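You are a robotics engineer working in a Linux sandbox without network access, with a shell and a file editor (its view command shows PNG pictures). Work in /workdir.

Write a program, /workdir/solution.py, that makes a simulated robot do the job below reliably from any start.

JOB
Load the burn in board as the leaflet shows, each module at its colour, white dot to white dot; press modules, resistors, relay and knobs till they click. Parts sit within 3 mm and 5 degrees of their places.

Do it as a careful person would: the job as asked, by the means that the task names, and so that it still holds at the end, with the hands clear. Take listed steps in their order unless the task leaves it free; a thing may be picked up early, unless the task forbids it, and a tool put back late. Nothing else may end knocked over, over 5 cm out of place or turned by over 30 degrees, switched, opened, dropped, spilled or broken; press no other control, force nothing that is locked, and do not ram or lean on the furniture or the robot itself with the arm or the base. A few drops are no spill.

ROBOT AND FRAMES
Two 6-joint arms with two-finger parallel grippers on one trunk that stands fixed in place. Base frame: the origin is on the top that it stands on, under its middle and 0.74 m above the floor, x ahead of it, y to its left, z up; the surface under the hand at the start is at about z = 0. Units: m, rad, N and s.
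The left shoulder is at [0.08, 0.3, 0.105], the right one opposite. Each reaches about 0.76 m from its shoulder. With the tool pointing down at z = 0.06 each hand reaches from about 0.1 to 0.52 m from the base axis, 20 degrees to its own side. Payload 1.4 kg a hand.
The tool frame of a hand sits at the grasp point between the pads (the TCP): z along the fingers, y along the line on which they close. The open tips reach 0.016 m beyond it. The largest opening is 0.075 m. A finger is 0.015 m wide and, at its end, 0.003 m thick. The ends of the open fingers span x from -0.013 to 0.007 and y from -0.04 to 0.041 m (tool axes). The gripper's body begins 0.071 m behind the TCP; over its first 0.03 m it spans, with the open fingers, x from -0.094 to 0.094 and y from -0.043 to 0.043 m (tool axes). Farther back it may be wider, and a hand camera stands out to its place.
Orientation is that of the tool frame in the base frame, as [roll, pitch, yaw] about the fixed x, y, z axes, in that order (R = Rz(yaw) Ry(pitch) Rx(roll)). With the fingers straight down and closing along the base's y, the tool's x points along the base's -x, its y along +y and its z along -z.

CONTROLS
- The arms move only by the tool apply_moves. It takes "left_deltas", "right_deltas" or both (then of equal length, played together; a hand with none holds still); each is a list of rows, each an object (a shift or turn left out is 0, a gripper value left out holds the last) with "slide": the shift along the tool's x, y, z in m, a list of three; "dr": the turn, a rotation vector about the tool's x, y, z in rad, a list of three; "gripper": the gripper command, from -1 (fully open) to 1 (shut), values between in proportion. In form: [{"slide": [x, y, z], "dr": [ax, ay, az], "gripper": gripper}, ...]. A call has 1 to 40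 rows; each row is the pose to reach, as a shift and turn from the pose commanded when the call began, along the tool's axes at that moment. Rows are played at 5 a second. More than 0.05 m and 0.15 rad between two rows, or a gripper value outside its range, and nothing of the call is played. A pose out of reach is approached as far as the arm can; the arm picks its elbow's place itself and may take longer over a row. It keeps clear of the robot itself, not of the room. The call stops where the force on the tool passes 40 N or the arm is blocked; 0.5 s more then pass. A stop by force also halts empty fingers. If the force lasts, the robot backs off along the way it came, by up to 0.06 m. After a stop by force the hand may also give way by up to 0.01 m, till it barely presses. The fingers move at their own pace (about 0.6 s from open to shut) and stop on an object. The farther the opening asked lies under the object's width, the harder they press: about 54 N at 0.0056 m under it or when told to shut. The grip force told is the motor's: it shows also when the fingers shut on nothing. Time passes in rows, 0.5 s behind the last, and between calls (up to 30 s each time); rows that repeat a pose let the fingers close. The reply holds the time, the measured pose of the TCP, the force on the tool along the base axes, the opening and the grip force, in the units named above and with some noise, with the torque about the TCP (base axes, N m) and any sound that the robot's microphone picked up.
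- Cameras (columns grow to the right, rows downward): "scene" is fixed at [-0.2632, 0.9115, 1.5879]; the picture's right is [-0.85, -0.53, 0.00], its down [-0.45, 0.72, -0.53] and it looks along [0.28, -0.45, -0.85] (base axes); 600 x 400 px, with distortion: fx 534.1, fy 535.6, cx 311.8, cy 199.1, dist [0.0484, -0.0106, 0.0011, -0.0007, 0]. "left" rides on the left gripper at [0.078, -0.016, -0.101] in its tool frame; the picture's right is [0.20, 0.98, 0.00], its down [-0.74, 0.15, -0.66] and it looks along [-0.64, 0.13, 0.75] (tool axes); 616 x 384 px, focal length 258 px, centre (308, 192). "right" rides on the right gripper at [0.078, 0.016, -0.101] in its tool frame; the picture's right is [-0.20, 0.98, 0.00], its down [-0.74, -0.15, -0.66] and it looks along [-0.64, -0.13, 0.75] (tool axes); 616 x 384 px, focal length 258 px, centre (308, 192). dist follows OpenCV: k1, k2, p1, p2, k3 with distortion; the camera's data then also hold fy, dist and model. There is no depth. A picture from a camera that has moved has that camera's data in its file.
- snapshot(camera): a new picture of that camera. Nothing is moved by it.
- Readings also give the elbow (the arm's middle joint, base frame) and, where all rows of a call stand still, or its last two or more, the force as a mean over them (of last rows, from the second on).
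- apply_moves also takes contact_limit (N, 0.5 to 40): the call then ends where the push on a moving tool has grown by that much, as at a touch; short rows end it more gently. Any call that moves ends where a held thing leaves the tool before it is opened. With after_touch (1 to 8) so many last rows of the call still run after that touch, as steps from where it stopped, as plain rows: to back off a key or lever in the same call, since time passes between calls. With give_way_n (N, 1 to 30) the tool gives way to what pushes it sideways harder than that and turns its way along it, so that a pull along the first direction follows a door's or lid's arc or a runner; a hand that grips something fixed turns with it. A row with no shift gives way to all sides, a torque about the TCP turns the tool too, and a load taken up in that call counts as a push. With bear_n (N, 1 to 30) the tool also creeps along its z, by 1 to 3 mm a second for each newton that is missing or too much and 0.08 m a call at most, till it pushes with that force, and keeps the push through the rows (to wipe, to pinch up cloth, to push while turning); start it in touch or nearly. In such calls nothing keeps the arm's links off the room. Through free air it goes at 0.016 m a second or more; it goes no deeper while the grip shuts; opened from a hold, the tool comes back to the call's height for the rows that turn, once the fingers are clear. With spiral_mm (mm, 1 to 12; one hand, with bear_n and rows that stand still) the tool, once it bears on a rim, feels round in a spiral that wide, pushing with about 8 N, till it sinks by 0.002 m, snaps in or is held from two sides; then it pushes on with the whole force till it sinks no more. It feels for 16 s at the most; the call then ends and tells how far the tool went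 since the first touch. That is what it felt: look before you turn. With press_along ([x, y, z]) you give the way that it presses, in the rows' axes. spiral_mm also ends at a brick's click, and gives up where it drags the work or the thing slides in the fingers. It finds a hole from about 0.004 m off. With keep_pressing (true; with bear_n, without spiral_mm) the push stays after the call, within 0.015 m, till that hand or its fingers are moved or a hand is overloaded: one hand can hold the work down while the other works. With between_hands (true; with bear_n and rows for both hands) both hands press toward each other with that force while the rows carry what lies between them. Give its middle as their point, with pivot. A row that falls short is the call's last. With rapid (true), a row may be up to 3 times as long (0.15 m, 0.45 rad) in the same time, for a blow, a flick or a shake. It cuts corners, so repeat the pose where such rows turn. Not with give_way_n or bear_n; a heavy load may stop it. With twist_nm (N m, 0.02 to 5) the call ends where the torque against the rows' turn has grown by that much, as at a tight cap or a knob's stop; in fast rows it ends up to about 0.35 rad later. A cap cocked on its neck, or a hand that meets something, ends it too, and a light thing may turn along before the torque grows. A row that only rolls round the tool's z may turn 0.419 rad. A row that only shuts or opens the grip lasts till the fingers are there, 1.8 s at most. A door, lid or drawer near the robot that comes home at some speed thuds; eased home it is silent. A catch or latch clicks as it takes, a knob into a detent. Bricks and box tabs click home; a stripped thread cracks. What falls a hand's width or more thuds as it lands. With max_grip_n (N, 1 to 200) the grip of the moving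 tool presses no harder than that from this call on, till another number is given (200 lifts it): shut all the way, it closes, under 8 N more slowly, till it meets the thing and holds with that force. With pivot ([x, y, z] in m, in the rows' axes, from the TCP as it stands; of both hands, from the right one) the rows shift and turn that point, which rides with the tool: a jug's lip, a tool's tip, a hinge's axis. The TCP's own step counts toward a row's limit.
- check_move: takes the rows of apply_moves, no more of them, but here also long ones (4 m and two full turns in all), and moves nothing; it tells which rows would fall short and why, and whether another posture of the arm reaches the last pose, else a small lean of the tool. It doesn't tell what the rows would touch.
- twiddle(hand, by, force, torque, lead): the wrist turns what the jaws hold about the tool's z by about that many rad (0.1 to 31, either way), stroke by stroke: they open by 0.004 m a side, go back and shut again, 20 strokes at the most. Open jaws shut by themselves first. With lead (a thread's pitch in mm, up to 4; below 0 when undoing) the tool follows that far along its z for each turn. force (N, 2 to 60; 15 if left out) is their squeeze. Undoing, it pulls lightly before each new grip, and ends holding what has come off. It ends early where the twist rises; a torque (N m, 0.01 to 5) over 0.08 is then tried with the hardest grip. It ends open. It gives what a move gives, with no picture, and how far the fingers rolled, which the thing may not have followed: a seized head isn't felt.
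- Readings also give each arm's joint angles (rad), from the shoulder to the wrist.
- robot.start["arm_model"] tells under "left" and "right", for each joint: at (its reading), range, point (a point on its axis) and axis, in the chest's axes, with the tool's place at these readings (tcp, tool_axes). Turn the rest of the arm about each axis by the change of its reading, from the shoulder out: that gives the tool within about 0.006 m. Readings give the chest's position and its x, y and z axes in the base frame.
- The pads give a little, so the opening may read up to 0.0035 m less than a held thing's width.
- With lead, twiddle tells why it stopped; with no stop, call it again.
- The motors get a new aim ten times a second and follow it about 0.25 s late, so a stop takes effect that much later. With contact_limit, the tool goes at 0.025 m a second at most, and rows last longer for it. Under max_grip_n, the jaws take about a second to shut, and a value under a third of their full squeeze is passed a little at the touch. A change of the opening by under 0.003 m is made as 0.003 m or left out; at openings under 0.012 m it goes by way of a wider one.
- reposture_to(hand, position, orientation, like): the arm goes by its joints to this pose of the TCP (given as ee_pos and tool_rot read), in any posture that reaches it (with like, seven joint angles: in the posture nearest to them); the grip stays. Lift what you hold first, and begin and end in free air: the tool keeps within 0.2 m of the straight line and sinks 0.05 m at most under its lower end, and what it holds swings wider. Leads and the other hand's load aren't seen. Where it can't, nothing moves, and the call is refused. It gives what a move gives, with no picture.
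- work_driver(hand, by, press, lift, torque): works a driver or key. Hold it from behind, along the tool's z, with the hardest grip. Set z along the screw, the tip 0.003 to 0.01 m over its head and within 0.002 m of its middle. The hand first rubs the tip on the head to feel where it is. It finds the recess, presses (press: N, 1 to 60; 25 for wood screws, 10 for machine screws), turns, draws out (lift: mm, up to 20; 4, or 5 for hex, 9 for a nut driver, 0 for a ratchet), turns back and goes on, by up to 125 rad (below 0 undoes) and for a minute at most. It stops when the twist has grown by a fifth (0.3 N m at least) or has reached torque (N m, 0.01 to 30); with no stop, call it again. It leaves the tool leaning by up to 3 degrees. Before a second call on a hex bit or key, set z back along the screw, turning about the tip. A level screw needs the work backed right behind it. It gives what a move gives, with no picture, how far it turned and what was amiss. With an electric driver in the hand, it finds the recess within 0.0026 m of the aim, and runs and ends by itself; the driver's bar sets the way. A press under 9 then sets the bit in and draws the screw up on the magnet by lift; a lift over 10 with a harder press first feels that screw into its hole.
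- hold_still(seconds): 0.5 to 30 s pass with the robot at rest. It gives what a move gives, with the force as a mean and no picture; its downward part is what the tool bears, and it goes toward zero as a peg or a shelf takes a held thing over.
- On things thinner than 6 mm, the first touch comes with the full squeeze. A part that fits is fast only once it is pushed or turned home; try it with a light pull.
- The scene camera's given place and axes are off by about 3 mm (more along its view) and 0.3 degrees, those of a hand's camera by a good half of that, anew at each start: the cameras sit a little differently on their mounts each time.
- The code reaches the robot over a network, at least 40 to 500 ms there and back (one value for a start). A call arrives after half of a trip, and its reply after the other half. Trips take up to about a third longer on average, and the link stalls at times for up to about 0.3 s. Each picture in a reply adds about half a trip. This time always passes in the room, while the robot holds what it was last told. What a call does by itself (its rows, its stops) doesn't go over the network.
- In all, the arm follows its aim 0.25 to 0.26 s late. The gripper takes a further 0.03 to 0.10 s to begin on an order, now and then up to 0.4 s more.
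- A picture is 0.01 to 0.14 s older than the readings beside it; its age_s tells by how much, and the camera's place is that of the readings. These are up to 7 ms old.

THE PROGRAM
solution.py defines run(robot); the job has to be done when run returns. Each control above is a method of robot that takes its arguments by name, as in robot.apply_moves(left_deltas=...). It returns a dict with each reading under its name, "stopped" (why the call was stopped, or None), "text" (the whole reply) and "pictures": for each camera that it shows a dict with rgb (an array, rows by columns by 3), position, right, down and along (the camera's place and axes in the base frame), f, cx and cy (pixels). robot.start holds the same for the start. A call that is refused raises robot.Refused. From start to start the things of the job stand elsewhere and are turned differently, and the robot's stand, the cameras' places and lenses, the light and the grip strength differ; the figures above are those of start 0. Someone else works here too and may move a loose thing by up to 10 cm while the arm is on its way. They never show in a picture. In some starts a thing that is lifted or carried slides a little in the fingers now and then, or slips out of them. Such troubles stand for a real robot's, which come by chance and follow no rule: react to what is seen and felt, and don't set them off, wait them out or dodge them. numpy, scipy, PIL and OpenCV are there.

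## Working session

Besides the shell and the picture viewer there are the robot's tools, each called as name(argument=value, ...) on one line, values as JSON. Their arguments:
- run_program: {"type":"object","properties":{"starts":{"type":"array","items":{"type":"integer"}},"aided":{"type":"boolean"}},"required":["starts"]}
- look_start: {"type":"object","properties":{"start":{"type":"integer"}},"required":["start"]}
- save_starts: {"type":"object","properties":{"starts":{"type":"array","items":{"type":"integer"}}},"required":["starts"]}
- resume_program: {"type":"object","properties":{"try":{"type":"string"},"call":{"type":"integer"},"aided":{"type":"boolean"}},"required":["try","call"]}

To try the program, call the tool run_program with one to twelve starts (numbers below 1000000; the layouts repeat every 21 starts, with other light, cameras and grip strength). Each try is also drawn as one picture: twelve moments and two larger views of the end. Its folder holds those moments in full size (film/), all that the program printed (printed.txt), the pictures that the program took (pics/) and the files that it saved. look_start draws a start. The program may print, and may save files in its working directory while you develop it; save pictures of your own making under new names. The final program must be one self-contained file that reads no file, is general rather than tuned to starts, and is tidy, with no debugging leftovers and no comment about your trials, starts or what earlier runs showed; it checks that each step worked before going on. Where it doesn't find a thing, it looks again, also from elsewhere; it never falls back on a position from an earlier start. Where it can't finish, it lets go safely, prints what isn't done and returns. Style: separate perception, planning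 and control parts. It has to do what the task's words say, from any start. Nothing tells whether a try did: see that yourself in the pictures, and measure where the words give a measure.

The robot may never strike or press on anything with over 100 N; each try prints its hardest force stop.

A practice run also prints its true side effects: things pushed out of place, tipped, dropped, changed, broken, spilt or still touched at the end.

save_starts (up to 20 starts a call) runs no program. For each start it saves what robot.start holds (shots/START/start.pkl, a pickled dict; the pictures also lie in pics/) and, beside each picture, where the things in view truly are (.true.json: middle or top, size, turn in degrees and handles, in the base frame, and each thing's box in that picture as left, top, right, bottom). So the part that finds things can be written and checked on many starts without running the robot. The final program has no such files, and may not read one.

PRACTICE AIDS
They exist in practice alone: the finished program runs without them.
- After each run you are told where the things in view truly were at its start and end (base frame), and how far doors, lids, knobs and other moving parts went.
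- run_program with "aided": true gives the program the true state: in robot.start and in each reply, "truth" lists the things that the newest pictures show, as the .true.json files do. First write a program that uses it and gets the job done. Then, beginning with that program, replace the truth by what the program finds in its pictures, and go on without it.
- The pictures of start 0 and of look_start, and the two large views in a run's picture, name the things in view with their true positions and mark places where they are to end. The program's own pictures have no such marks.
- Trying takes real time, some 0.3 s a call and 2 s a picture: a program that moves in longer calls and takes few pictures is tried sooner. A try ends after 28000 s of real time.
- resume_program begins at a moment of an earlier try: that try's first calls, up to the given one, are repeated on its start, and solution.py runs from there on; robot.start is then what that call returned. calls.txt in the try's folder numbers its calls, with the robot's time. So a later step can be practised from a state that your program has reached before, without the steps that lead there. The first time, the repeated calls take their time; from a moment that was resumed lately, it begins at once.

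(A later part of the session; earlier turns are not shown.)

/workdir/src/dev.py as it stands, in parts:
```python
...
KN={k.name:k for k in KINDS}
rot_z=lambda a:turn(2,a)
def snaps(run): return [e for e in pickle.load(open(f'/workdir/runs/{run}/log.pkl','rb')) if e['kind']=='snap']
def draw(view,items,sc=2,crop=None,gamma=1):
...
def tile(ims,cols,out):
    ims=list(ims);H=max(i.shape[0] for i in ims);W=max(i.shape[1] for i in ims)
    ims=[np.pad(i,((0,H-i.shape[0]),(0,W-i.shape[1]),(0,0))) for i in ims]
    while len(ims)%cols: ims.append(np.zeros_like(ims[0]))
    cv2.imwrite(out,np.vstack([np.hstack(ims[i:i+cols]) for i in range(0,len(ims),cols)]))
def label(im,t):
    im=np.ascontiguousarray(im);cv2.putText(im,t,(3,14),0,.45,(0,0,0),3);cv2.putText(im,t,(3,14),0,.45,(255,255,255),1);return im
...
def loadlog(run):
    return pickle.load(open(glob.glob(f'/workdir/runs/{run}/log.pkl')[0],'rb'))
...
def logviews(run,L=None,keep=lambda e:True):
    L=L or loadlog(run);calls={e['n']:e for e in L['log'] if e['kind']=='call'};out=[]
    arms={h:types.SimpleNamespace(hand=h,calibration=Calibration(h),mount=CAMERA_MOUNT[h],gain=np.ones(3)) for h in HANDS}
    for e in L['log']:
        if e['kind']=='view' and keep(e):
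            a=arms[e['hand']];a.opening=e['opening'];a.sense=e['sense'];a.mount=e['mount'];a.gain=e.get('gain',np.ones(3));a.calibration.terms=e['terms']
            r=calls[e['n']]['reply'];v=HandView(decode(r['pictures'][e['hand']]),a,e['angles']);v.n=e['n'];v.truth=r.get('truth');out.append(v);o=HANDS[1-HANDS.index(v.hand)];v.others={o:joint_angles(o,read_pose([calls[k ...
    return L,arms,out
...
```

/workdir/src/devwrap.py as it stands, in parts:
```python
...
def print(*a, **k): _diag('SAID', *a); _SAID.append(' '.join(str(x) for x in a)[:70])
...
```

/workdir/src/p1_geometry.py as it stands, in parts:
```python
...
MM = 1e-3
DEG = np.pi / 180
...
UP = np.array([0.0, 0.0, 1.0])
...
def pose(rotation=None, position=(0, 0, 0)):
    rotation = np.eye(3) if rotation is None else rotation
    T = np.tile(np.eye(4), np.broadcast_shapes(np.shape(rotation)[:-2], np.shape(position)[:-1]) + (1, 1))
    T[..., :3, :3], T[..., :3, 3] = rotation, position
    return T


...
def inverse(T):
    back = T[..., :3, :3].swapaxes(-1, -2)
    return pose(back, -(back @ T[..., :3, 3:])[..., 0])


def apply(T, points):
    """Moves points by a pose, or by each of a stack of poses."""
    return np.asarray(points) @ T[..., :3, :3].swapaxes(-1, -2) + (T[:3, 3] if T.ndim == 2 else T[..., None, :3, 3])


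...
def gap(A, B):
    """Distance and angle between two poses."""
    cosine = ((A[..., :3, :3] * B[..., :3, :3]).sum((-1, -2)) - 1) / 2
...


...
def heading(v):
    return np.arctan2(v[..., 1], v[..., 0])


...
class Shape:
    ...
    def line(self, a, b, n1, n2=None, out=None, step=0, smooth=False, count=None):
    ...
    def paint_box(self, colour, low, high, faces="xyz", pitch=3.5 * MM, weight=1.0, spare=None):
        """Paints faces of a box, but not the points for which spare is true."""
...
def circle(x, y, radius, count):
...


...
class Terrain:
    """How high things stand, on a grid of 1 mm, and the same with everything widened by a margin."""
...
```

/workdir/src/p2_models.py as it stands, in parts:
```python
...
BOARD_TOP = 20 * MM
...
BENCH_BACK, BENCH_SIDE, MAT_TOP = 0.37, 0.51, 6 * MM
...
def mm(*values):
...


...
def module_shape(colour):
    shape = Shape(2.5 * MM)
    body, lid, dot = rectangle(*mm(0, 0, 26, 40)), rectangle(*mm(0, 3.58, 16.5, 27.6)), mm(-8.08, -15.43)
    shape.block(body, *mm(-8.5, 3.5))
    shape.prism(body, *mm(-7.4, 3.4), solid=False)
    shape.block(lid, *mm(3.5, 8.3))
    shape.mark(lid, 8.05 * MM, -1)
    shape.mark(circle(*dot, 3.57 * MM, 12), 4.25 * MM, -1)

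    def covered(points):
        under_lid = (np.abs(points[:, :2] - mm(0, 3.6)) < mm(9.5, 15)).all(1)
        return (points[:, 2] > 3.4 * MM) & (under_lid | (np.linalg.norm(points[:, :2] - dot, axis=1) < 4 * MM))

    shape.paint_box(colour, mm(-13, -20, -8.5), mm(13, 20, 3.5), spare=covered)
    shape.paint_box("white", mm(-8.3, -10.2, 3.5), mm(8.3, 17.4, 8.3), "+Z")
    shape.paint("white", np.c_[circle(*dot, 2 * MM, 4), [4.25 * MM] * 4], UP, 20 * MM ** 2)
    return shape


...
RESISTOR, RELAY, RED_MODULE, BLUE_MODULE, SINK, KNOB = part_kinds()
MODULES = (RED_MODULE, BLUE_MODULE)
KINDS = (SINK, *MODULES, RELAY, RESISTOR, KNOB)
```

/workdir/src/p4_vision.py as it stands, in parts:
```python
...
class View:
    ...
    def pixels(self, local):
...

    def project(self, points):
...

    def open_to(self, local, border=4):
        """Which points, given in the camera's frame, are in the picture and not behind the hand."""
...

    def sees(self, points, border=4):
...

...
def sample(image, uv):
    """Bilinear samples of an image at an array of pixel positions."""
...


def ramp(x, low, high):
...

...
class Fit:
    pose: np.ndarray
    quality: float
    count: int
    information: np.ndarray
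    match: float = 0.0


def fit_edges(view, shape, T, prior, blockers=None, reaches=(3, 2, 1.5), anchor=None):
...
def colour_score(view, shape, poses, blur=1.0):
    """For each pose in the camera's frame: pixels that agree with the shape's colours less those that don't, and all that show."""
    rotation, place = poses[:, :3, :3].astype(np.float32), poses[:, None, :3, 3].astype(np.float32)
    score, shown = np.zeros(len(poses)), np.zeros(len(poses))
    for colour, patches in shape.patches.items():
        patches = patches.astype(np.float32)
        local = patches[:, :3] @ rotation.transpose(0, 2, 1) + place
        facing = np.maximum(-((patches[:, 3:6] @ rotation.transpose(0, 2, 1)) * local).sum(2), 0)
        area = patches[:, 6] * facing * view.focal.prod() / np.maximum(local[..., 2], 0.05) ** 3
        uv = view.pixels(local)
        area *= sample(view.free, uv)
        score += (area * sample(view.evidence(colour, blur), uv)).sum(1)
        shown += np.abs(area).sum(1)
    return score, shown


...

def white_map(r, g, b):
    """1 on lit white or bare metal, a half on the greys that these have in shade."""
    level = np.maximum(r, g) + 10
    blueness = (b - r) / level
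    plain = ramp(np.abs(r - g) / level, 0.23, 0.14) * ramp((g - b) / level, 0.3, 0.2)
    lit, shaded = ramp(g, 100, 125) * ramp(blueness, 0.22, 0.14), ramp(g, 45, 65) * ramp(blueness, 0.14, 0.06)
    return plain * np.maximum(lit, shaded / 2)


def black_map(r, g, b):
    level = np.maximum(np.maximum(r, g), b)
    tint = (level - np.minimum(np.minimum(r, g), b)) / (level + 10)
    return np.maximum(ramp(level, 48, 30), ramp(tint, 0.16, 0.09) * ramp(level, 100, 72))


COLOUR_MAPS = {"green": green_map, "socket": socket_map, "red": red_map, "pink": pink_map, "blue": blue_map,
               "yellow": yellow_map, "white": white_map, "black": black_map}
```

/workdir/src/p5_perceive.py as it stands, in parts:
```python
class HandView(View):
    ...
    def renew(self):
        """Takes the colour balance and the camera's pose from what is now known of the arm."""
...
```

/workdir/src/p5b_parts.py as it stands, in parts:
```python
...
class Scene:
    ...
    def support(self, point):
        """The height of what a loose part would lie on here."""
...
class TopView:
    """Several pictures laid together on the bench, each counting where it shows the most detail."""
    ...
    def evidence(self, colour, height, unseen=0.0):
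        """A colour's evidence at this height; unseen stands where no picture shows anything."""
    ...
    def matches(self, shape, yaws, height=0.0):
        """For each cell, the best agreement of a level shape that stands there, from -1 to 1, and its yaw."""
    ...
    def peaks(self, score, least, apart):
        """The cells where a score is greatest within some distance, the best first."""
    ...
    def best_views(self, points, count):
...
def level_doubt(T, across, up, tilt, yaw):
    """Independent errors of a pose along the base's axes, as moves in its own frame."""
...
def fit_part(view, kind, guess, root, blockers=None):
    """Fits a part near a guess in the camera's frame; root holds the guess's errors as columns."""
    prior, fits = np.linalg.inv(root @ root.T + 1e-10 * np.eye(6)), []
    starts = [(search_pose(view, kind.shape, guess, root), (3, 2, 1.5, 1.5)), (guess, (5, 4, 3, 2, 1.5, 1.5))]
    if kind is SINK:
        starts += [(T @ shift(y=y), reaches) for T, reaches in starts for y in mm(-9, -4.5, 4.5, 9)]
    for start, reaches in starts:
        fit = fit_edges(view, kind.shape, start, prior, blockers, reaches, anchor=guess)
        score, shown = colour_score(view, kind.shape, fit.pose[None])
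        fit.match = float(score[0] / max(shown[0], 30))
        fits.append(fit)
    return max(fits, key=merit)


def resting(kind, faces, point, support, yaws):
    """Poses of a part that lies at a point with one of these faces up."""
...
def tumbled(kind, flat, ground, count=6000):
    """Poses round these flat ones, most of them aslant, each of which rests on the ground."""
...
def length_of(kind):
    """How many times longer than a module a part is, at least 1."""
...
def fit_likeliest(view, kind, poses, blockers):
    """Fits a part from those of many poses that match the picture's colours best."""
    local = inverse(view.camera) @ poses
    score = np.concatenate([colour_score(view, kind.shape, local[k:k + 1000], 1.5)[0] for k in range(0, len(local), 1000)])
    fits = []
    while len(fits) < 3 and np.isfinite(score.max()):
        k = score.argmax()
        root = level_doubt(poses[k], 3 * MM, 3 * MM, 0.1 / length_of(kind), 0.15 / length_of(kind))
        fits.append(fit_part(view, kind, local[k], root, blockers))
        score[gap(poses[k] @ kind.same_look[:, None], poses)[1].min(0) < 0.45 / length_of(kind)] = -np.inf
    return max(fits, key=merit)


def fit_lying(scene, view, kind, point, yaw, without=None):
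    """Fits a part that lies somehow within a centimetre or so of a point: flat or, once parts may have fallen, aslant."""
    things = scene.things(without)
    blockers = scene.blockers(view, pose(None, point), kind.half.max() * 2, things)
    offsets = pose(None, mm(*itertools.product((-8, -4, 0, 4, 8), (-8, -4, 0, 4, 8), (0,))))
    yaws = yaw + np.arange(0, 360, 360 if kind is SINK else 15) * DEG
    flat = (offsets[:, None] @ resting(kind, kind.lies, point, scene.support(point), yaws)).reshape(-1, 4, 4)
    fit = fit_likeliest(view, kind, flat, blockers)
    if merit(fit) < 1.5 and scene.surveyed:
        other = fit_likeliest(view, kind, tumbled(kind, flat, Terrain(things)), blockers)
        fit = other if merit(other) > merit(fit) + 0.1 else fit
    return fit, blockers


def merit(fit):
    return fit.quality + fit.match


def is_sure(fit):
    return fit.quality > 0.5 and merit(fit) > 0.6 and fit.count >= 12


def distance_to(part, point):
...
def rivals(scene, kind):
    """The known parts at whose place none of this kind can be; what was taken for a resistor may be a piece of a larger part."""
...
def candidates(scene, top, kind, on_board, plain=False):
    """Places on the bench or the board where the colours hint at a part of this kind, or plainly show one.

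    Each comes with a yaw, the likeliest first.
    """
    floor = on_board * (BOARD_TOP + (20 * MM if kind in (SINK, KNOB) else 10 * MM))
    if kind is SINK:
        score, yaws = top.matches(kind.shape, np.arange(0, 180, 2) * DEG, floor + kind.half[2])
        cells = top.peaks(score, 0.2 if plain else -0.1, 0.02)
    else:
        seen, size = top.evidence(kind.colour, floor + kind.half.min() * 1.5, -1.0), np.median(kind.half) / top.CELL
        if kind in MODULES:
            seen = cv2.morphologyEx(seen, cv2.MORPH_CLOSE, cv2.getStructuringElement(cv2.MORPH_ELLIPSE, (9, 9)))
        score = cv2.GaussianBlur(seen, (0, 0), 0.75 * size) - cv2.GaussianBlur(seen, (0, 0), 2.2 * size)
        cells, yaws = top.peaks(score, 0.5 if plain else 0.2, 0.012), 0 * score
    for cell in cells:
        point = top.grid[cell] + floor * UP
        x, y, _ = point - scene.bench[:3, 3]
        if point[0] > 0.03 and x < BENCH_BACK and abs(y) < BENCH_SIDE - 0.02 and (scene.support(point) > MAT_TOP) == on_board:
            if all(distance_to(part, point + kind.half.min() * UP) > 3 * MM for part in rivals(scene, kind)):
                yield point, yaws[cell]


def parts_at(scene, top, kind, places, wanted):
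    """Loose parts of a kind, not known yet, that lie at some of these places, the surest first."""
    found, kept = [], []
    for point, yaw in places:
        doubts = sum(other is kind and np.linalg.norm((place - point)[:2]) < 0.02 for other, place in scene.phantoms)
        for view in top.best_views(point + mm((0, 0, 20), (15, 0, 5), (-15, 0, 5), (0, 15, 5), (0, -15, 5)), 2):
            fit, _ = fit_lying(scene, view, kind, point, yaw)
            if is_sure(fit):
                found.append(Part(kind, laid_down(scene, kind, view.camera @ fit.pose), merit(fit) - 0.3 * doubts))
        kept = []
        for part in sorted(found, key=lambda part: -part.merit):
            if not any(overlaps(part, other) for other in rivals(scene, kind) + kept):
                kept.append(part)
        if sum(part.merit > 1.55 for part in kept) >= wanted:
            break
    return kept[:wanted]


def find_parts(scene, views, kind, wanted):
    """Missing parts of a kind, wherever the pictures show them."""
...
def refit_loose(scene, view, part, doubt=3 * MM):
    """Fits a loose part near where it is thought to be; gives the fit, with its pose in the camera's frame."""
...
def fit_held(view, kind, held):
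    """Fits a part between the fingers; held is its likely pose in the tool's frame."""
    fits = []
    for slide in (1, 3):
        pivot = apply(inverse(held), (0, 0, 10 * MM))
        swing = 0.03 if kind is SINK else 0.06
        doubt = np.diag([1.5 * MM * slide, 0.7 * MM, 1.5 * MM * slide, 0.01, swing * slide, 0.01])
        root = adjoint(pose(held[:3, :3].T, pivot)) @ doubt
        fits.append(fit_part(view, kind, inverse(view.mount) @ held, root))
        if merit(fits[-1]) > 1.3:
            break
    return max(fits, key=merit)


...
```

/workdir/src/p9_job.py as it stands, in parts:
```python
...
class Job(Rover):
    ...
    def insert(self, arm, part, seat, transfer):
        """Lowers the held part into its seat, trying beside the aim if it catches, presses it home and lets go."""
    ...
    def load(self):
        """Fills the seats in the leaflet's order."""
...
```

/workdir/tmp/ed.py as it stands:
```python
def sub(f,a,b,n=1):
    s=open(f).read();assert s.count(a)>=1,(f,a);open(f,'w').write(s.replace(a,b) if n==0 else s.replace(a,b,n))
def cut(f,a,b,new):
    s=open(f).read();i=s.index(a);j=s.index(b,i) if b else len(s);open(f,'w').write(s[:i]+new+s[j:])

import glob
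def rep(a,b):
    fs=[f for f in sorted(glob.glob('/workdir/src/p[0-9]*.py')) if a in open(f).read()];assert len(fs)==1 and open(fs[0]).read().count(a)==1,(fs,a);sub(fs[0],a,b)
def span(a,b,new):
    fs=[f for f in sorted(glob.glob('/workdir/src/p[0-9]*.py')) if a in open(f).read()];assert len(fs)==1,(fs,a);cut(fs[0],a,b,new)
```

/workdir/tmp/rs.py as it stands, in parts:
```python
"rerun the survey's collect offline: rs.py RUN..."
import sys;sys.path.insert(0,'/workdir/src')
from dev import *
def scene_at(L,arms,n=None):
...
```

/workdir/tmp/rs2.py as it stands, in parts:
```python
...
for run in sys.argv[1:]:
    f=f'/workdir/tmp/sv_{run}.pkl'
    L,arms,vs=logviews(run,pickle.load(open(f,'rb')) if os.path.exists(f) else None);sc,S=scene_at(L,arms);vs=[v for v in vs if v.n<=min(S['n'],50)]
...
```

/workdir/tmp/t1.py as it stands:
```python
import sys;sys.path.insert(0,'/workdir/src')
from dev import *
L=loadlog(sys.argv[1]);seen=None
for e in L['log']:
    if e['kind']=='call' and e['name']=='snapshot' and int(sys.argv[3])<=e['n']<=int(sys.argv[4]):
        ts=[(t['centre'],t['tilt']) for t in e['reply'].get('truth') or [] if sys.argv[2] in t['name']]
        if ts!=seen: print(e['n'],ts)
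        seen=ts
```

```bash
cd /workdir; python tmp/sh.py 2 77 016_start10:150,158,170,172; python tmp/t1.py 016_start10 resistor 140 175 | cut -c1-200; grep -h -B1 "tap True" runs/016*/diag.txt | grep pressed | awk '{print $3}' | paste -sd' '
```

```text
142 [([0.147, 0.131, 0.014], 0), ([0.464, 0.336, 0.012], 90), ([0.547, 0.424, 0.006], 90), ([0.418, 0.142, 0.038], 0)]
150 [([0.414, 0.092, 0.064], 0), ([0.464, 0.336, 0.012], 90), ([0.547, 0.424, 0.006], 90), ([0.418, 0.142, 0.038], 0)]
158 [([0.417, 0.094, 0.047], 2), ([0.464, 0.336, 0.012], 90), ([0.547, 0.424, 0.006], 90), ([0.418, 0.142, 0.038], 0)]
170 [([0.471, 0.125, 0.006], 90), ([0.464, 0.336, 0.012], 90), ([0.547, 0.424, 0.006], 90), ([0.418, 0.142, 0.038], 0)]
3 2 1 1 2 2 2 2 2 2
```

View /workdir/tmp/a.png

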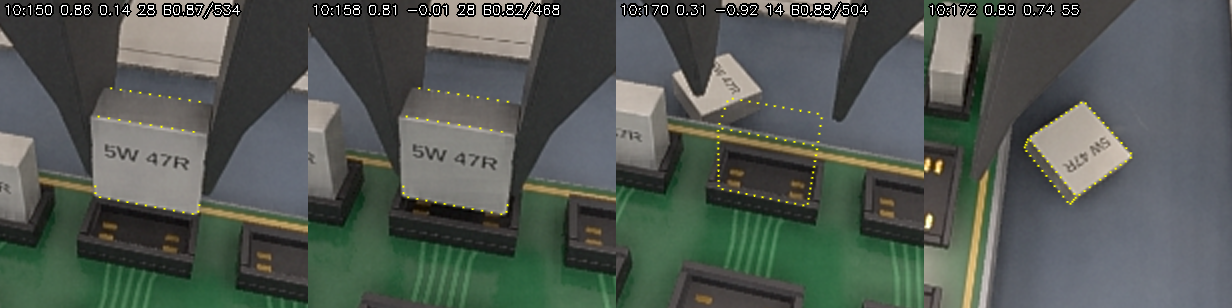

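```bash
cd /workdir; awk '($1>=240 && $1<=335) || ($1>=575 && $1<=780)' runs/016_start11/diag.txt | grep -v "lined up" | cut -c1-120; python tmp/t1.py 016_start11 resistor 240 780 | sed 's/(\[0.418[^)]*),\?//g' | cut -c1-100 | uniq -f1 | grep -v "\[ *\]" | head; python tmp/sh.py 2 62 016_start11:249,265,274,278,287,296,305,596,625,692
```

```text
241 resistor 3: clicked 1 home 1
257  pick resistor left at 0.468 -0.012 0.018 tilt 20>5 w28 cost 7.1 final 0 l0.74+0.3 l0.75+0.3 l0.30+0.3 l0.25+0.3 l0.
257 SAID resistor 4: the fingers did not close on the resistor
263   search resistor -> 4 l0.72+0.7 l0.69+0.7
265 SAID resistor 4: the resistor is not where it was
270   search resistor -> 4 l0.57+0.3 l0.46+0.4 l0.55+0.6 l0.16-0.9
274 SAID resistor 4: the resistor is not where it was
278 SAID resistor 4: the resistor is not where it was
283   search resistor -> 4 l0.00-0.9 l0.03-0.9 l0.21-0.8 l0.03-1.0 l0.06-0.8 l0.02-0.8 l0.39+0.7 l0.58+0.7
287 SAID resistor 4: the resistor is not where it was
292   search resistor -> 4 l0.08+0.1 l0.01+0.0 l0.41+0.1 l0.34+0.6 l0.40+0.7
296 SAID resistor 4: the resistor is not where it was
301   search resistor -> 4 l0.14+0.2 l0.39+0.1 l0.40+0.1 l0.13+0.3 l0.42+0.7
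305 SAID resistor 4: the resistor is not where it was
310   search resistor -> 4 l0.05-0.6 l0.39+0.4 l0.39+0.4 l0.40+0.7 l0.58+0.7
323  pick relay right at 0.473 -0.222 0.010 tilt 5>5 w32 cost 4.7 final 0 l0.75+0.9 l0.69+0.9 l0.79+0.9 l0.68+0.9
328   down at 0.310 -0.210 h0.60+0.9
334  pick relay right at 0.309 -0.211 0.011 tilt 30>50 w22 cost 3.3 final 0 l0.77+1.0
577  pick red module left at 0.435 0.181 0.015 tilt 5>5 w40 cost 2.1 final 1 l0.71+0.4 l0.73+0.4
587   pressed 1 steps
589 red module 4: clicked 1 home 1
596 SAID resistor 4: the resistor is not where it was
601   search resistor -> 4 l0.11+0.0 l0.41+0.3 l0.41+0.3 l0.35+0.3 l0.35+0.3 l0.40+0.7 l0.27+0.5
605 SAID resistor 4: the resistor is not where it was
622   search resistor -> 4 l0.10-0.2 l0.40-0.0 l0.40-0.0 l0.58+1.0 l0.45-0.9 l0.39-0.9
625 SAID resistor 4: the resistor is not where it was
629 SAID resistor 4: the resistor is not where it was
633   search resistor -> 4 l0.41-1.0 l0.38-1.0 l0.40+0.4 l0.06-0.4 l0.28-0.5 l0.22-0.4 l0.74+0.7
641  pick resistor left at 0.475 -0.016 0.007 tilt 10>10 w28 cost 5.9 final 0 l0.83+0.9
646   down at 0.160 0.135 h0.91+0.3
655  pick resistor left at 0.159 0.136 0.007 tilt 35>45 w28 cost 3.5 final 0 l0.96+1.0
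660   down at 0.220 -0.060 h0.77-0.3
668  pick resistor right at 0.219 -0.056 0.014 tilt 5>5 w12 cost 1.5 final 1 l0.74+0.4 l0.73+0.4
689   pressed 5 steps
692 resistor 4: clicked 0 home 0 B0.76/1051 s0.60-0.0
692 SAID resistor 4: the resistor is not home
702  pick resistor right at 0.425 -0.079 0.038 tilt 2>5 w12 cost 1.8 final 1 l0.87+0.6
720   pressed 2 steps
722 resistor 4: clicked 1 home 1
730  pick heat sink right at 0.194 -0.145 0.011 tilt 10>10 w30 cost 2.4 final 1 l0.85+0.7
243 [   ([0.469, -0.037, 0.006], 90)]
376 [   ([0.469, -0.037, 0.006], 90)]
395 [   ([0.469, -0.037, 0.006], 90)]
450 [   ([0.469, -0.037, 0.006], 90)]
475 [   ([0.469, -0.037, 0.006], 90)]
505 [   ([0.469, -0.037, 0.006], 90)]
551 [   ([0.469, -0.037, 0.006], 90)]
579 [   ([0.469, -0.037, 0.006], 90)]
612 [   ([0.469, -0.037, 0.006], 90)]
618 [   ([0.469, -0.037, 0.006], 90)]
```

View /workdir/tmp/a.png

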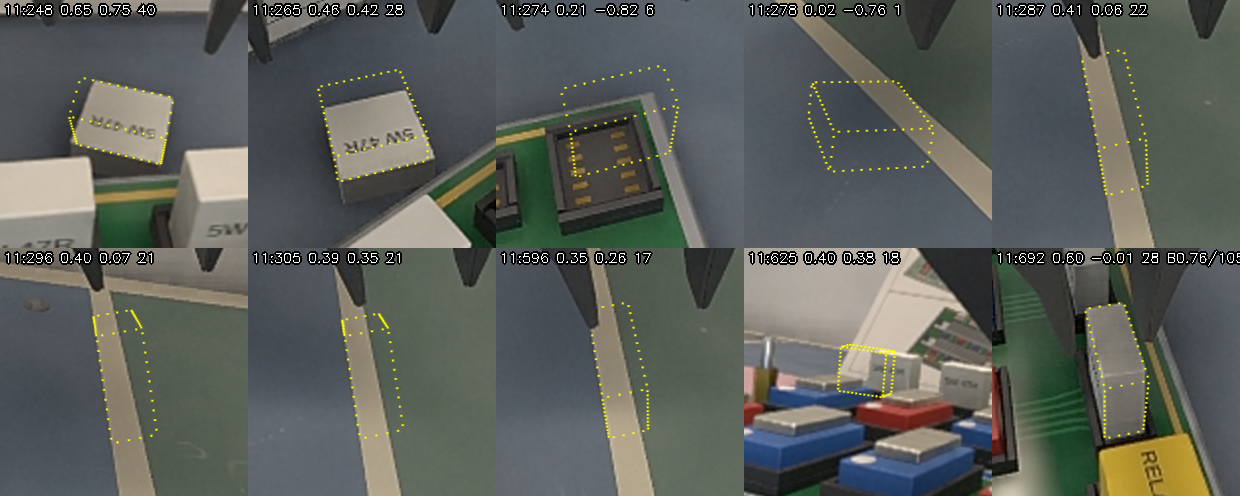

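```bash
cd /workdir; grep -h survey runs/016*/diag.txt | awk '{print $3,$7}' | paste -sd' '; cat > tmp/wh.py <<'E'
import sys;sys.path.insert(0,'/workdir/src');sys.path.insert(0,'/workdir/tmp')
from rs import *
im=np.full((500,1200,3),255,np.uint8)
def dots(C,col):
    for r,g,b in C:
        l=max(r,g)+10;cv2.circle(im,(int(g*2),int(300-(g-b)/l*900)),1,col,-1);cv2.circle(im,(600+int(g*2),int(300-(r-b)/l*900)),1,col,-1)
for run in sorted(os.listdir('/workdir/runs')):
    if run<'014': continue
    f=f'/workdir/tmp/sv_{run}.pkl'
    if not os.path.exists(f):
        L=loadlog(run);S=[e for e in L['log'] if e['kind']=='survey'][0];L['log']=[e for e in L['log'] if e.get('n',0)<=min(S['n'],60) or e is S];pickle.dump(L,open(f,'wb'))
    L,arms,vs=logviews(run,pickle.load(open(f,'rb')));sc,S=scene_at(L,arms)
    for v in vs: v.renew()
    top=TopView(sc,vs)
    for k,T,m,s in S['parts']:
        if k not in('resistor','heat sink'): continue
        kind=KN[k];rows=kind.shape.patches['white']
        for v in top.best_views(T[:3,3]+mm((0,0,20),(15,0,5),(-15,0,5)),3):
            f=fit_part(v,kind,inverse(v.camera)@T,level_doubt(T,3*MM,MM,.01,.02))
            if f.quality<.6: continue
            loc=apply(f.pose,rows[:,:3]);ok=((rows[:,3:6]@T[:3,:3].T)[:,2]>.9)&v.open_to(loc)
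            if ok.sum()>5: dots([np.median(sample(v.rgb,v.pixels(loc[ok])),0)],(0,0,255) if k=='resistor' else (255,0,0))
    for side in(-1,1):
      for x in np.arange(.2,.6,.05):
        P=np.c_[np.full(31,x),sc.bench[1,3]+side*.445+np.arange(-15,16)*MM,np.zeros(31)]
        for v in top.best_views(P,2):
            if v.sees(P).all(): C=sample(v.rgb,v.project(P));dots([C[C[:,0].argmax()]],(0,160,0))
for t in(-.2,-.1,0,.1,.2,.3): cv2.putText(im,str(t),(0,int(300-t*900)),0,.4,0);cv2.line(im,(30,int(300-t*900)),(1200,int(300-t*900)),(220,220,220))
cv2.imwrite('/workdir/tmp/a.png',im[:440])
E
python tmp/wh.py
```

```text
19 1.32 19 1.31 19 1.03 19 1.51 19 0.96 19 1.26 19 1.03 19 1.32
```

View /workdir/tmp/a.png

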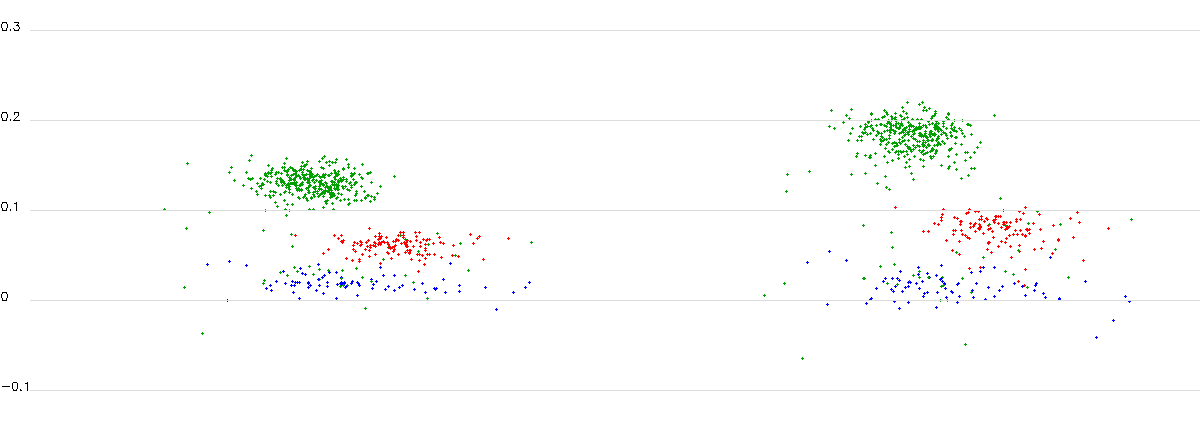

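```bash
cd /workdir; PYTHONPATH=tmp python - <<'E'
from ed import *
rep('''def white_map(r, g, b):
    """1 on lit white or bare metal, a half on the greys that these have in shade."""''','''def pale_map(r, g, b):
    """1 on lit white, beige or bare metal, a half on the greys that these have in shade."""''')
rep('''def black_map(r, g, b):''','''def white_map(r, g, b):
    return pale_map(r, g, b) * ramp((g - b) / (np.maximum(r, g) + 10), 0.125, 0.09)


def black_map(r, g, b):''')
rep('"white": white_map,','"pale": pale_map, "white": white_map,')
rep('shape.paint_box("white", mm(-8.3, -10.2, 3.5)','shape.paint_box("pale", mm(-8.3, -10.2, 3.5)')
span('def fit_lying(','def merit(','''def fit_lying(scene, view, kind, point, yaw, without=None):
    """Fits a part that shows within a centimetre or so of a point: flat or, once parts may have fallen, aslant."""
    things, sight = scene.things(without), point - view.camera[:3, 3]
    blockers = scene.blockers(view, pose(None, point), kind.half.max() * 2, things)
    offsets = pose(None, mm(*itertools.product((-8, -4, 0, 4, 8), (-8, -4, 0, 4, 8), (0,))))
    yaws = yaw + np.arange(0, 360, 360 if kind is SINK else 15) * DEG
    flat = (offsets[:, None] @ resting(kind, kind.lies, point, scene.support(point), yaws)).reshape(-1, 4, 4)
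    flat[:, :2, 3] += np.outer(flat[:, 2, 3] - point[2], sight[:2] / min(sight[2], -0.05))
    fit = fit_likeliest(view, kind, flat, blockers)
    if merit(fit) < 1.5 and scene.surveyed:
        other = fit_likeliest(view, kind, tumbled(kind, flat, Terrain(things)), blockers)
        fit = other if merit(other) > merit(fit) + 0.1 else fit
    return fit, blockers


''')
span('    floor = on_board *','def parts_at','''    height = on_board * (BOARD_TOP + (20 * MM if kind in (SINK, KNOB) else 10 * MM)) + kind.half.min() * (1 if kind is SINK else 1.5)
    if kind is SINK:
        score, yaws = top.matches(kind.shape, np.arange(0, 180, 2) * DEG, height)
        cells = top.peaks(score, 0.2 if plain else -0.1, 0.02)
    else:
        seen, size = top.evidence(kind.colour, height, -1.0), np.median(kind.half) / top.CELL
        if kind in MODULES:
            seen = cv2.morphologyEx(seen, cv2.MORPH_CLOSE, cv2.getStructuringElement(cv2.MORPH_ELLIPSE, (9, 9)))
        score = cv2.GaussianBlur(seen, (0, 0), 0.75 * size) - cv2.GaussianBlur(seen, (0, 0), 2.2 * size)
        cells, yaws = top.peaks(score, 0.5 if plain else 0.2, 0.012), 0 * score
    for cell in cells:
        point = top.grid[cell] + height * UP
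        x, y, _ = point - scene.bench[:3, 3]
        if point[0] > 0.03 and x < BENCH_BACK and abs(y) < BENCH_SIDE - 0.02 and (scene.support(point) > MAT_TOP) == on_board:
            if all(distance_to(part, point) > 3 * MM for part in rivals(scene, kind)):
                yield point, yaws[cell]


''')
rep('top.best_views(point + mm((0, 0, 20), (15, 0, 5), (-15, 0, 5), (0, 15, 5), (0, -15, 5)), 2)','top.best_views(point + mm((0, 0, 10), (15, 0, -4), (-15, 0, -4), (0, 15, -4), (0, -15, -4)), 2)')
E
cat > tmp/fb.py <<'E'
"benchmark: fit_lying from scratch on logged close looks, against the true height"
import sys;sys.path.insert(0,'/workdir/src');sys.path.insert(0,'/workdir/tmp')
from rs import *
import collections
R=collections.defaultdict(list);rng=np.random.default_rng(0)
for run in sys.argv[1:]:
    L,arms,vs=logviews(run,None,lambda e:e['by']=='look_closely')
    while vs:
        v=vs.pop(0);sc,S=scene_at(L,arms,v.n-1);part=sc.parts[S['part']];kind=part.kind
        if kind in MODULES and rng.random()<.6: continue
        tr=[x for x in v.truth or [] if kind.name.split()[-1] in x['name'] and np.linalg.norm(np.array(x['centre'][:2])-part.pose[:2,3])<.03]
        if not tr: continue
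        z=tr[0]['centre'][2];f0=refit_loose(sc,v,part)
        f,_=fit_lying(sc,v,kind,part.pose[:3,3],heading(part.pose[:3,0]),part);T0=v.camera@f0.pose;T=v.camera@f.pose
        bad0,bad=[abs(X[2,3]-z)>.004 for X in(T0,T)]
        R[kind.name.split()[-1]].append((merit(f0),merit(f),bad0,bad))
        if bad or bad0: print(run,v.n,kind.name,'true z %.0f tilt %d'%(z/MM,tr[0]['tilt']),'refit %.0f %.2f'%(T0[2,3]/MM,merit(f0)),'scratch %.0f %.2f'%(T[2,3]/MM,merit(f)))
for k,r in R.items(): r=np.array(r);print(k,len(r),'refit merit pct',np.percentile(r[r[:,2]==0,0],[0,5,25,50]).round(2),'bad',r[:,2:].sum(0))
E
(python tmp/fb.py 016_start{7,8,9,10} > tmp/o1 2>&1 & python tmp/fb.py 016_start{11,12,13,14} > tmp/o2 2>&1; wait); cat tmp/o1 tmp/o2
```

```text
016_start7 203 resistor true z 6 tilt 90 refit 7 1.09 scratch 11 1.51
resistor 52 refit merit pct [0.68 0.98 1.18 1.5 ] bad [0. 1.]
module 19 refit merit pct [0.78 1.2  1.27 1.36] bad [0. 0.]
sink 8 refit merit pct [1.55 1.61 1.73 1.82] bad [0. 0.]
knob 11 refit merit pct [-0.83  0.31  1.51  1.57] bad [0. 0.]
relay 2 refit merit pct [1.66 1.66 1.67 1.68] bad [0. 0.]
016_start11 243 resistor true z 6 tilt 90 refit 6 1.01 scratch 15 1.27
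016_start11 245 resistor true z 6 tilt 90 refit 6 0.57 scratch 13 0.78
016_start11 248 resistor true z 6 tilt 90 refit 18 1.39 scratch 6 1.26
016_start11 265 resistor true z 6 tilt 90 refit 5 0.89 scratch 12 1.21
016_start12 53 resistor true z 11 tilt 98 refit 4 1.47 scratch 5 1.47
016_start12 55 resistor true z 11 tilt 98 refit 6 1.40 scratch 13 1.21
016_start12 289 resistor true z 6 tilt 90 refit 9 1.05 scratch 14 1.27
resistor 53 refit merit pct [0.34 0.58 1.06 1.37] bad [3. 5.]
module 24 refit merit pct [1.14 1.25 1.33 1.43] bad [0. 0.]
sink 8 refit merit pct [1.47 1.49 1.55 1.64] bad [0. 0.]
knob 7 refit merit pct [1.47 1.47 1.49 1.52] bad [0. 0.]
```

```bash
cd /workdir; cat > tmp/fv.py <<'E'
import sys;sys.path.insert(0,'/workdir/src');sys.path.insert(0,'/workdir/tmp')
from rs import *
ims=[]
for a in sys.argv[1:]:
    run,ns=a.split(':');ns=[int(x) for x in ns.split(',')];L,arms,vs=logviews(run,None,lambda e:e['n'] in ns)
    for v in vs:
        sc,S=scene_at(L,arms,v.n-1);part=sc.parts[S['part']];kind=part.kind;f0=refit_loose(sc,v,part);f,_=fit_lying(sc,v,kind,part.pose[:3,3],0,part);u=v.pixels(f0.pose[:3,3])
        im=label(draw(v,[(kind.shape,f0.pose),(kind.shape,f.pose,(255,0,255))],3,(*u,42,42),1.3),'%d y%.2f%+.2f m%.2f%+.2f'%(v.n,f0.quality,f0.match,f.quality,f.match))
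        w=copy.copy(v);w.picture=dict(rgb=np.dstack([((v.evidence(kind.colour)+1)*127).astype(np.uint8)]*3));ims.append(np.vstack([im,draw(w,[],3,(*u,42,42))]))
tile(ims,5,'/workdir/tmp/a.png')
E
python tmp/fv.py 016_start7:203 016_start11:243,248,265 016_start12:289
```

```text
(no output)
```

View /workdir/tmp/a.png

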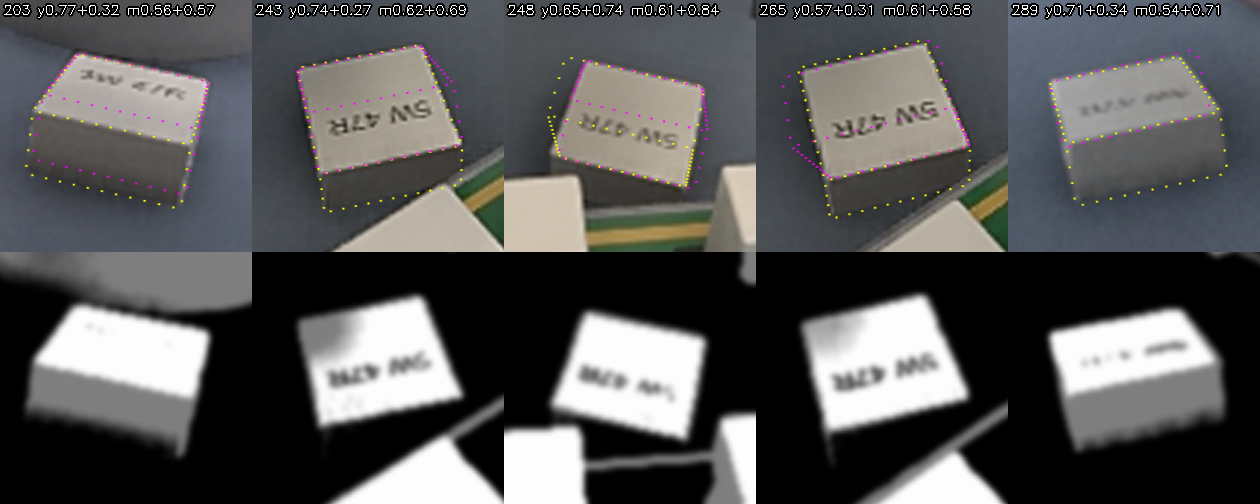

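```bash
cd /workdir; PYTHONPATH=tmp python - <<'E'
from ed import *
span('        facing = np.maximum(-((patches[:, 3:6] @ rotation','        shown += np.abs(area)','''        normals = patches[:, 3:6] @ rotation.transpose(0, 2, 1)
        facing = np.maximum(-(normals * local).sum(2), 0)
        area = patches[:, 6] * facing * view.focal.prod() / np.maximum(local[..., 2], 0.05) ** 3
        uv = view.pixels(local)
        area *= sample(view.free, uv)
        evidence = sample(view.evidence(colour, blur), uv)
        if colour == "white":
            evidence = np.where(normals @ view.camera[2, :3] > 0.6, evidence, sample(view.evidence("shaded", blur), uv))
        score += (area * evidence).sum(1)
''')
rep('''def black_map(r, g, b):''','''def shaded_map(r, g, b):
    """What an upright white face may look like."""
    level = np.maximum(r, g) + 10
    grey = ramp(g, 16, 28) * ramp((b - r) / level, 0.1, 0.03) * ramp(np.abs(r - g) / level, 0.22, 0.14) * ramp(g, 140, 110)
    return np.maximum(white_map(r, g, b), grey)


def black_map(r, g, b):''')
rep('"white": white_map,','"white": white_map, "shaded": shaded_map,')
rep('''    match: float = 0.0
''','''    match: float = 0.0
    area: float = 1.0
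''')
rep('''        fit.match = float(score[0] / max(shown[0], 30))
        fits.append(fit)
    return max(fits, key=merit)
''','''        fit.area = max(shown[0], 30)
        fit.match = score[0] / fit.area
        fits.append(fit)
    return best_fit(fits)
''')
rep('''        score[gap(poses[k] @ kind.same_look[:, None], poses)[1].min(0) < 0.45 / length_of(kind)] = -np.inf
    return max(fits, key=merit)
''','''        score[gap(poses[k] @ kind.same_look[:, None], poses)[1].min(0) < 0.45 / length_of(kind)] = -np.inf
    return best_fit(fits)
''')
rep('''        other = fit_likeliest(view, kind, tumbled(kind, flat, Terrain(things)), blockers)
        fit = other if merit(other) > merit(fit) + 0.1 else fit
''','''        fit = best_fit([fit, fit_likeliest(view, kind, tumbled(kind, flat, Terrain(things)), blockers)], 0.1)
''')
rep('''def is_sure(fit):''','''def best_fit(fits, head_start=0.0):
    """The best of rival fits in one picture, where explaining more of it counts; the first may get a head start."""
    area = max(fit.area for fit in fits)
    return max(fits, key=lambda fit: fit.quality + fit.match * fit.area / area + head_start * (fit is fits[0]))


def is_sure(fit):''')
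rep('''        if merit(fits[-1]) > 1.3:
            break
    return max(fits, key=merit)
''','''        if merit(fits[-1]) > 1.3:
            break
    return best_fit(fits)
''')
E
(python tmp/fb.py 016_start{7,8,9,10} > tmp/o1 2>&1 & python tmp/fb.py 016_start{11,12,13,14} > tmp/o2 2>&1; wait); cat tmp/o1 tmp/o2
```

```text
resistor 52 refit merit pct [1.14 1.45 1.62 1.74] bad [0. 0.]
module 19 refit merit pct [0.78 1.2  1.27 1.36] bad [0. 0.]
sink 8 refit merit pct [1.55 1.61 1.73 1.82] bad [0. 0.]
knob 11 refit merit pct [-0.83  0.31  1.51  1.57] bad [0. 0.]
relay 2 refit merit pct [1.66 1.66 1.67 1.68] bad [0. 0.]
016_start11 243 resistor true z 6 tilt 90 refit 6 1.53 scratch 14 1.14
016_start11 245 resistor true z 6 tilt 90 refit 5 1.19 scratch 15 1.24
016_start11 248 resistor true z 6 tilt 90 refit 18 1.35 scratch 20 1.54
016_start11 265 resistor true z 6 tilt 90 refit 5 1.38 scratch 14 1.27
016_start12 53 resistor true z 11 tilt 98 refit 6 1.58 scratch 6 1.61
016_start12 55 resistor true z 11 tilt 98 refit 6 1.61 scratch 13 1.22
016_start14 92 resistor true z 6 tilt 90 refit 4 1.68 scratch 13 1.05
resistor 53 refit merit pct [0.58 1.21 1.53 1.68] bad [3. 6.]
module 24 refit merit pct [1.14 1.25 1.33 1.43] bad [0. 0.]
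sink 8 refit merit pct [1.47 1.49 1.55 1.64] bad [0. 0.]
knob 7 refit merit pct [1.47 1.47 1.49 1.52] bad [0. 0.]
```

```bash
cd /workdir; PYTHONPATH=tmp python - <<'E'
from ed import *
rep('''        score[gap(poses[k] @ kind.same_look[:, None], poses)[1].min(0) < 0.45 / length_of(kind)] = -np.inf
''','''        alike = poses[k] @ kind.same_look
        score[(alike[:, 2, :3] @ poses[:, 2, :3].T).max(0) > 0.8] -= 0.4 * abs(score[k])
        score[gap(alike[:, None], poses)[1].min(0) < 0.45 / length_of(kind)] = -np.inf
''')
rep("while len(fits) < 3 and np.isfinite","while len(fits) < 4 and np.isfinite")
E
(python tmp/fb.py 016_start{11,12} > tmp/o1 2>&1 & python tmp/fb.py 016_start{13,14} > tmp/o2 2>&1; wait); grep -h ^016 tmp/o1 tmp/o2;  python tmp/fv.py 016_start11:243,248,265 016_start12:55 016_start14:92
```

```text
016_start11 248 resistor true z 6 tilt 90 refit 18 1.35 scratch 6 1.74
016_start12 53 resistor true z 11 tilt 98 refit 6 1.58 scratch 6 1.61
016_start12 55 resistor true z 11 tilt 98 refit 6 1.61 scratch 13 1.22
016_start13 474 red module true z 15 tilt 0 refit 13 1.37 scratch 11 1.61
016_start13 525 blue module true z 15 tilt 0 refit 8 1.54 scratch 10 1.55
016_start14 356 red module true z 9 tilt 0 refit 4 1.19 scratch 5 1.05
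```

View /workdir/tmp/a.png

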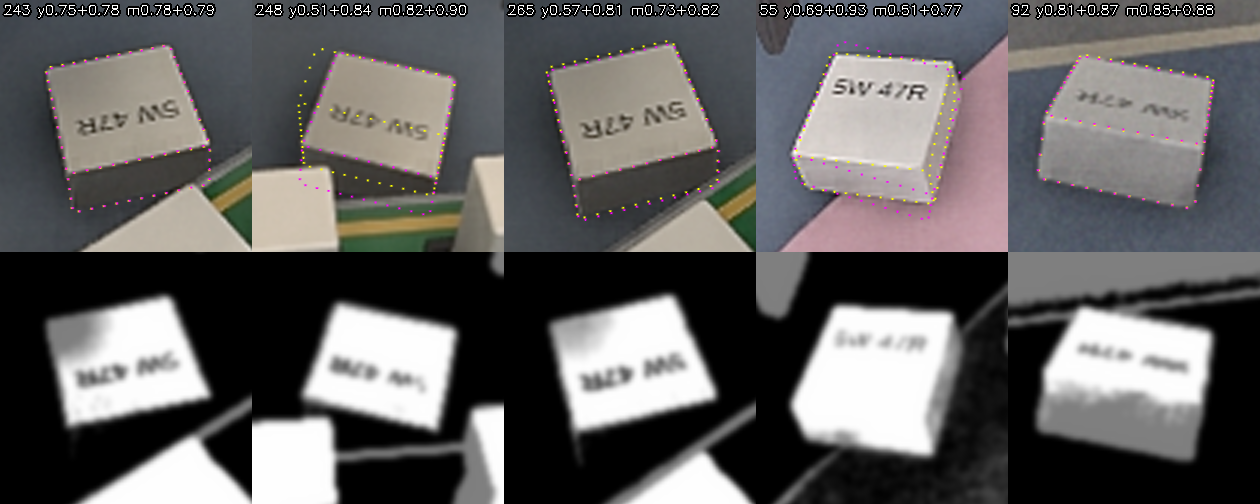

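```bash
cd /workdir; cat > tmp/rs3.py <<'E'
"true and false merits in surveys"
import sys;sys.path.insert(0,'/workdir/src');sys.path.insert(0,'/workdir/tmp')
from rs import *
for run in sys.argv[1:]:
    f=f'/workdir/tmp/sv_{run}.pkl'
    L,arms,vs=logviews(run,pickle.load(open(f,'rb')));sc,S=scene_at(L,arms);vs=[v for v in vs if v.n<=min(S['n'],52)]
    for v in vs: v.renew()
    out=run[4:]
    for kind in KINDS:
        ps=find_parts(sc,vs,kind,kind.count);sc.parts+=ps;sc.surveyed=True
        fs=find_parts(sc,vs,kind,1);sc.surveyed=False
        old=[T[:3,3] for k,T,m,s in S['parts'] if k==kind.name]
        new=[p for p in ps if min(np.linalg.norm(p.pose[:3,3]-o) for o in old)>.007]
        out+=' | %s %d %.2f'%(kind.name[:4],len(ps),min([p.merit for p in ps]+[9]))+''.join(' new%s'%p.pose[:3,3].round(3) for p in new)+''.join(' F%.2f%s'%(p.merit,p.pose[:3,3].round(2)) for p in fs)
    print(out,flush=True)
E
(python tmp/rs3.py 016_start{7,8,9,10} 015_start{4,6} 014_start0 > tmp/o1 2>&1 & python tmp/rs3.py 016_start{11,12,13,14} 014_start{1,2,3} > tmp/o2 2>&1; wait); cat tmp/o1 tmp/o2 | sed 's/  */ /g; s/0\././g'
```

```text
start7 | heat 2 1.84 | red 4 1.55 | blue 3 1.50 F1.49[.18 .09 .01] | rela 1 1.85 | resi 4 1.57 F1.38[ .16 -.21 .03] | knob 4 1.30 F1.39[ .31 -.01 .03]
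start8 | heat 2 1.84 | red 4 1.04 new[.512 .239 .009] F1.39[.49 .24 .02] | blue 4 1.57 | rela 1 1.85 | resi 4 1.63 | knob 4 1.63 F1.22[ .4 -.05 .04]
start9 | heat 2 1.93 | red 4 1.60 | blue 4 1.37 | rela 1 1.78 | resi 4 1.78 | knob 4 1.35 F1.37[.44 .06 .04]
start10 | heat 2 1.89 | red 4 1.44 new[.603 .369 .009] | blue 4 1.29 | rela 1 1.61 | resi 4 1.73 | knob 4 1.43 F1.45[.42 .14 .04]
start4 | heat 2 1.81 | red 4 1.35 | blue 4 1.47 | rela 1 1.66 | resi 4 1.64 | knob 4 1.46 F1.24[ .41 -.11 .03]
start6 | heat 2 1.08 | red 4 1.59 | blue 3 1.42 new[.14 .052 .006] F1.32[.25 .12 .02] | rela 1 1.61 new[ .453 -.282 .011] | resi 4 1.68 new[.483 .067 .006] | knob 4 1.41 F1.10[ .42 -.12 .03]
start0 | heat 2 1.80 | red 4 1.57 | blue 4 1.38 | rela 1 1.77 | resi 4 1.67 | knob 4 1.50 F1.02[.42 .13 .03]
start11 | heat 2 1.80 | red 4 1.41 | blue 4 1.41 | rela 1 1.56 | resi 4 1.53 F1.23[ .28 -.09 .05] | knob 4 1.61 F.94[ .42 -.12 .03]
start12 | heat 2 1.86 | red 4 1.30 | blue 4 1.51 | rela 1 1.72 | resi 4 1.62 | knob 4 1.46 F1.34[ .41 -.09 .03]
start13 | heat 2 1.78 | red 4 1.52 | blue 4 1.56 | rela 1 1.76 | resi 4 1.82 new[.347 .202 .012] | knob 4 1.55 F1.01[.41 .03 .03]
start14 | heat 2 1.87 | red 4 1.15 new[.664 .249 .009] | blue 4 1.43 | rela 1 1.77 | resi 4 1.83 | knob 4 1.54 F1.39[.42 .03 .03]
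start1 | heat 2 1.83 | red 4 1.49 | blue 4 1.38 | rela 1 1.85 | resi 4 1.65 | knob 4 1.55 F1.30[ .4 -.12 .04]
start2 | heat 2 1.83 | red 4 1.43 | blue 4 1.48 | rela 1 1.86 | resi 4 1.78 F1.18[ .27 -.15 .03] | knob 4 1.55 F1.36[.41 .02 .04]
start3 | heat 2 1.78 | red 4 1.48 | blue 4 1.35 | rela 1 1.89 | resi 4 1.64 | knob 4 1.51 F1.33[ .41 -.04 .04]
```

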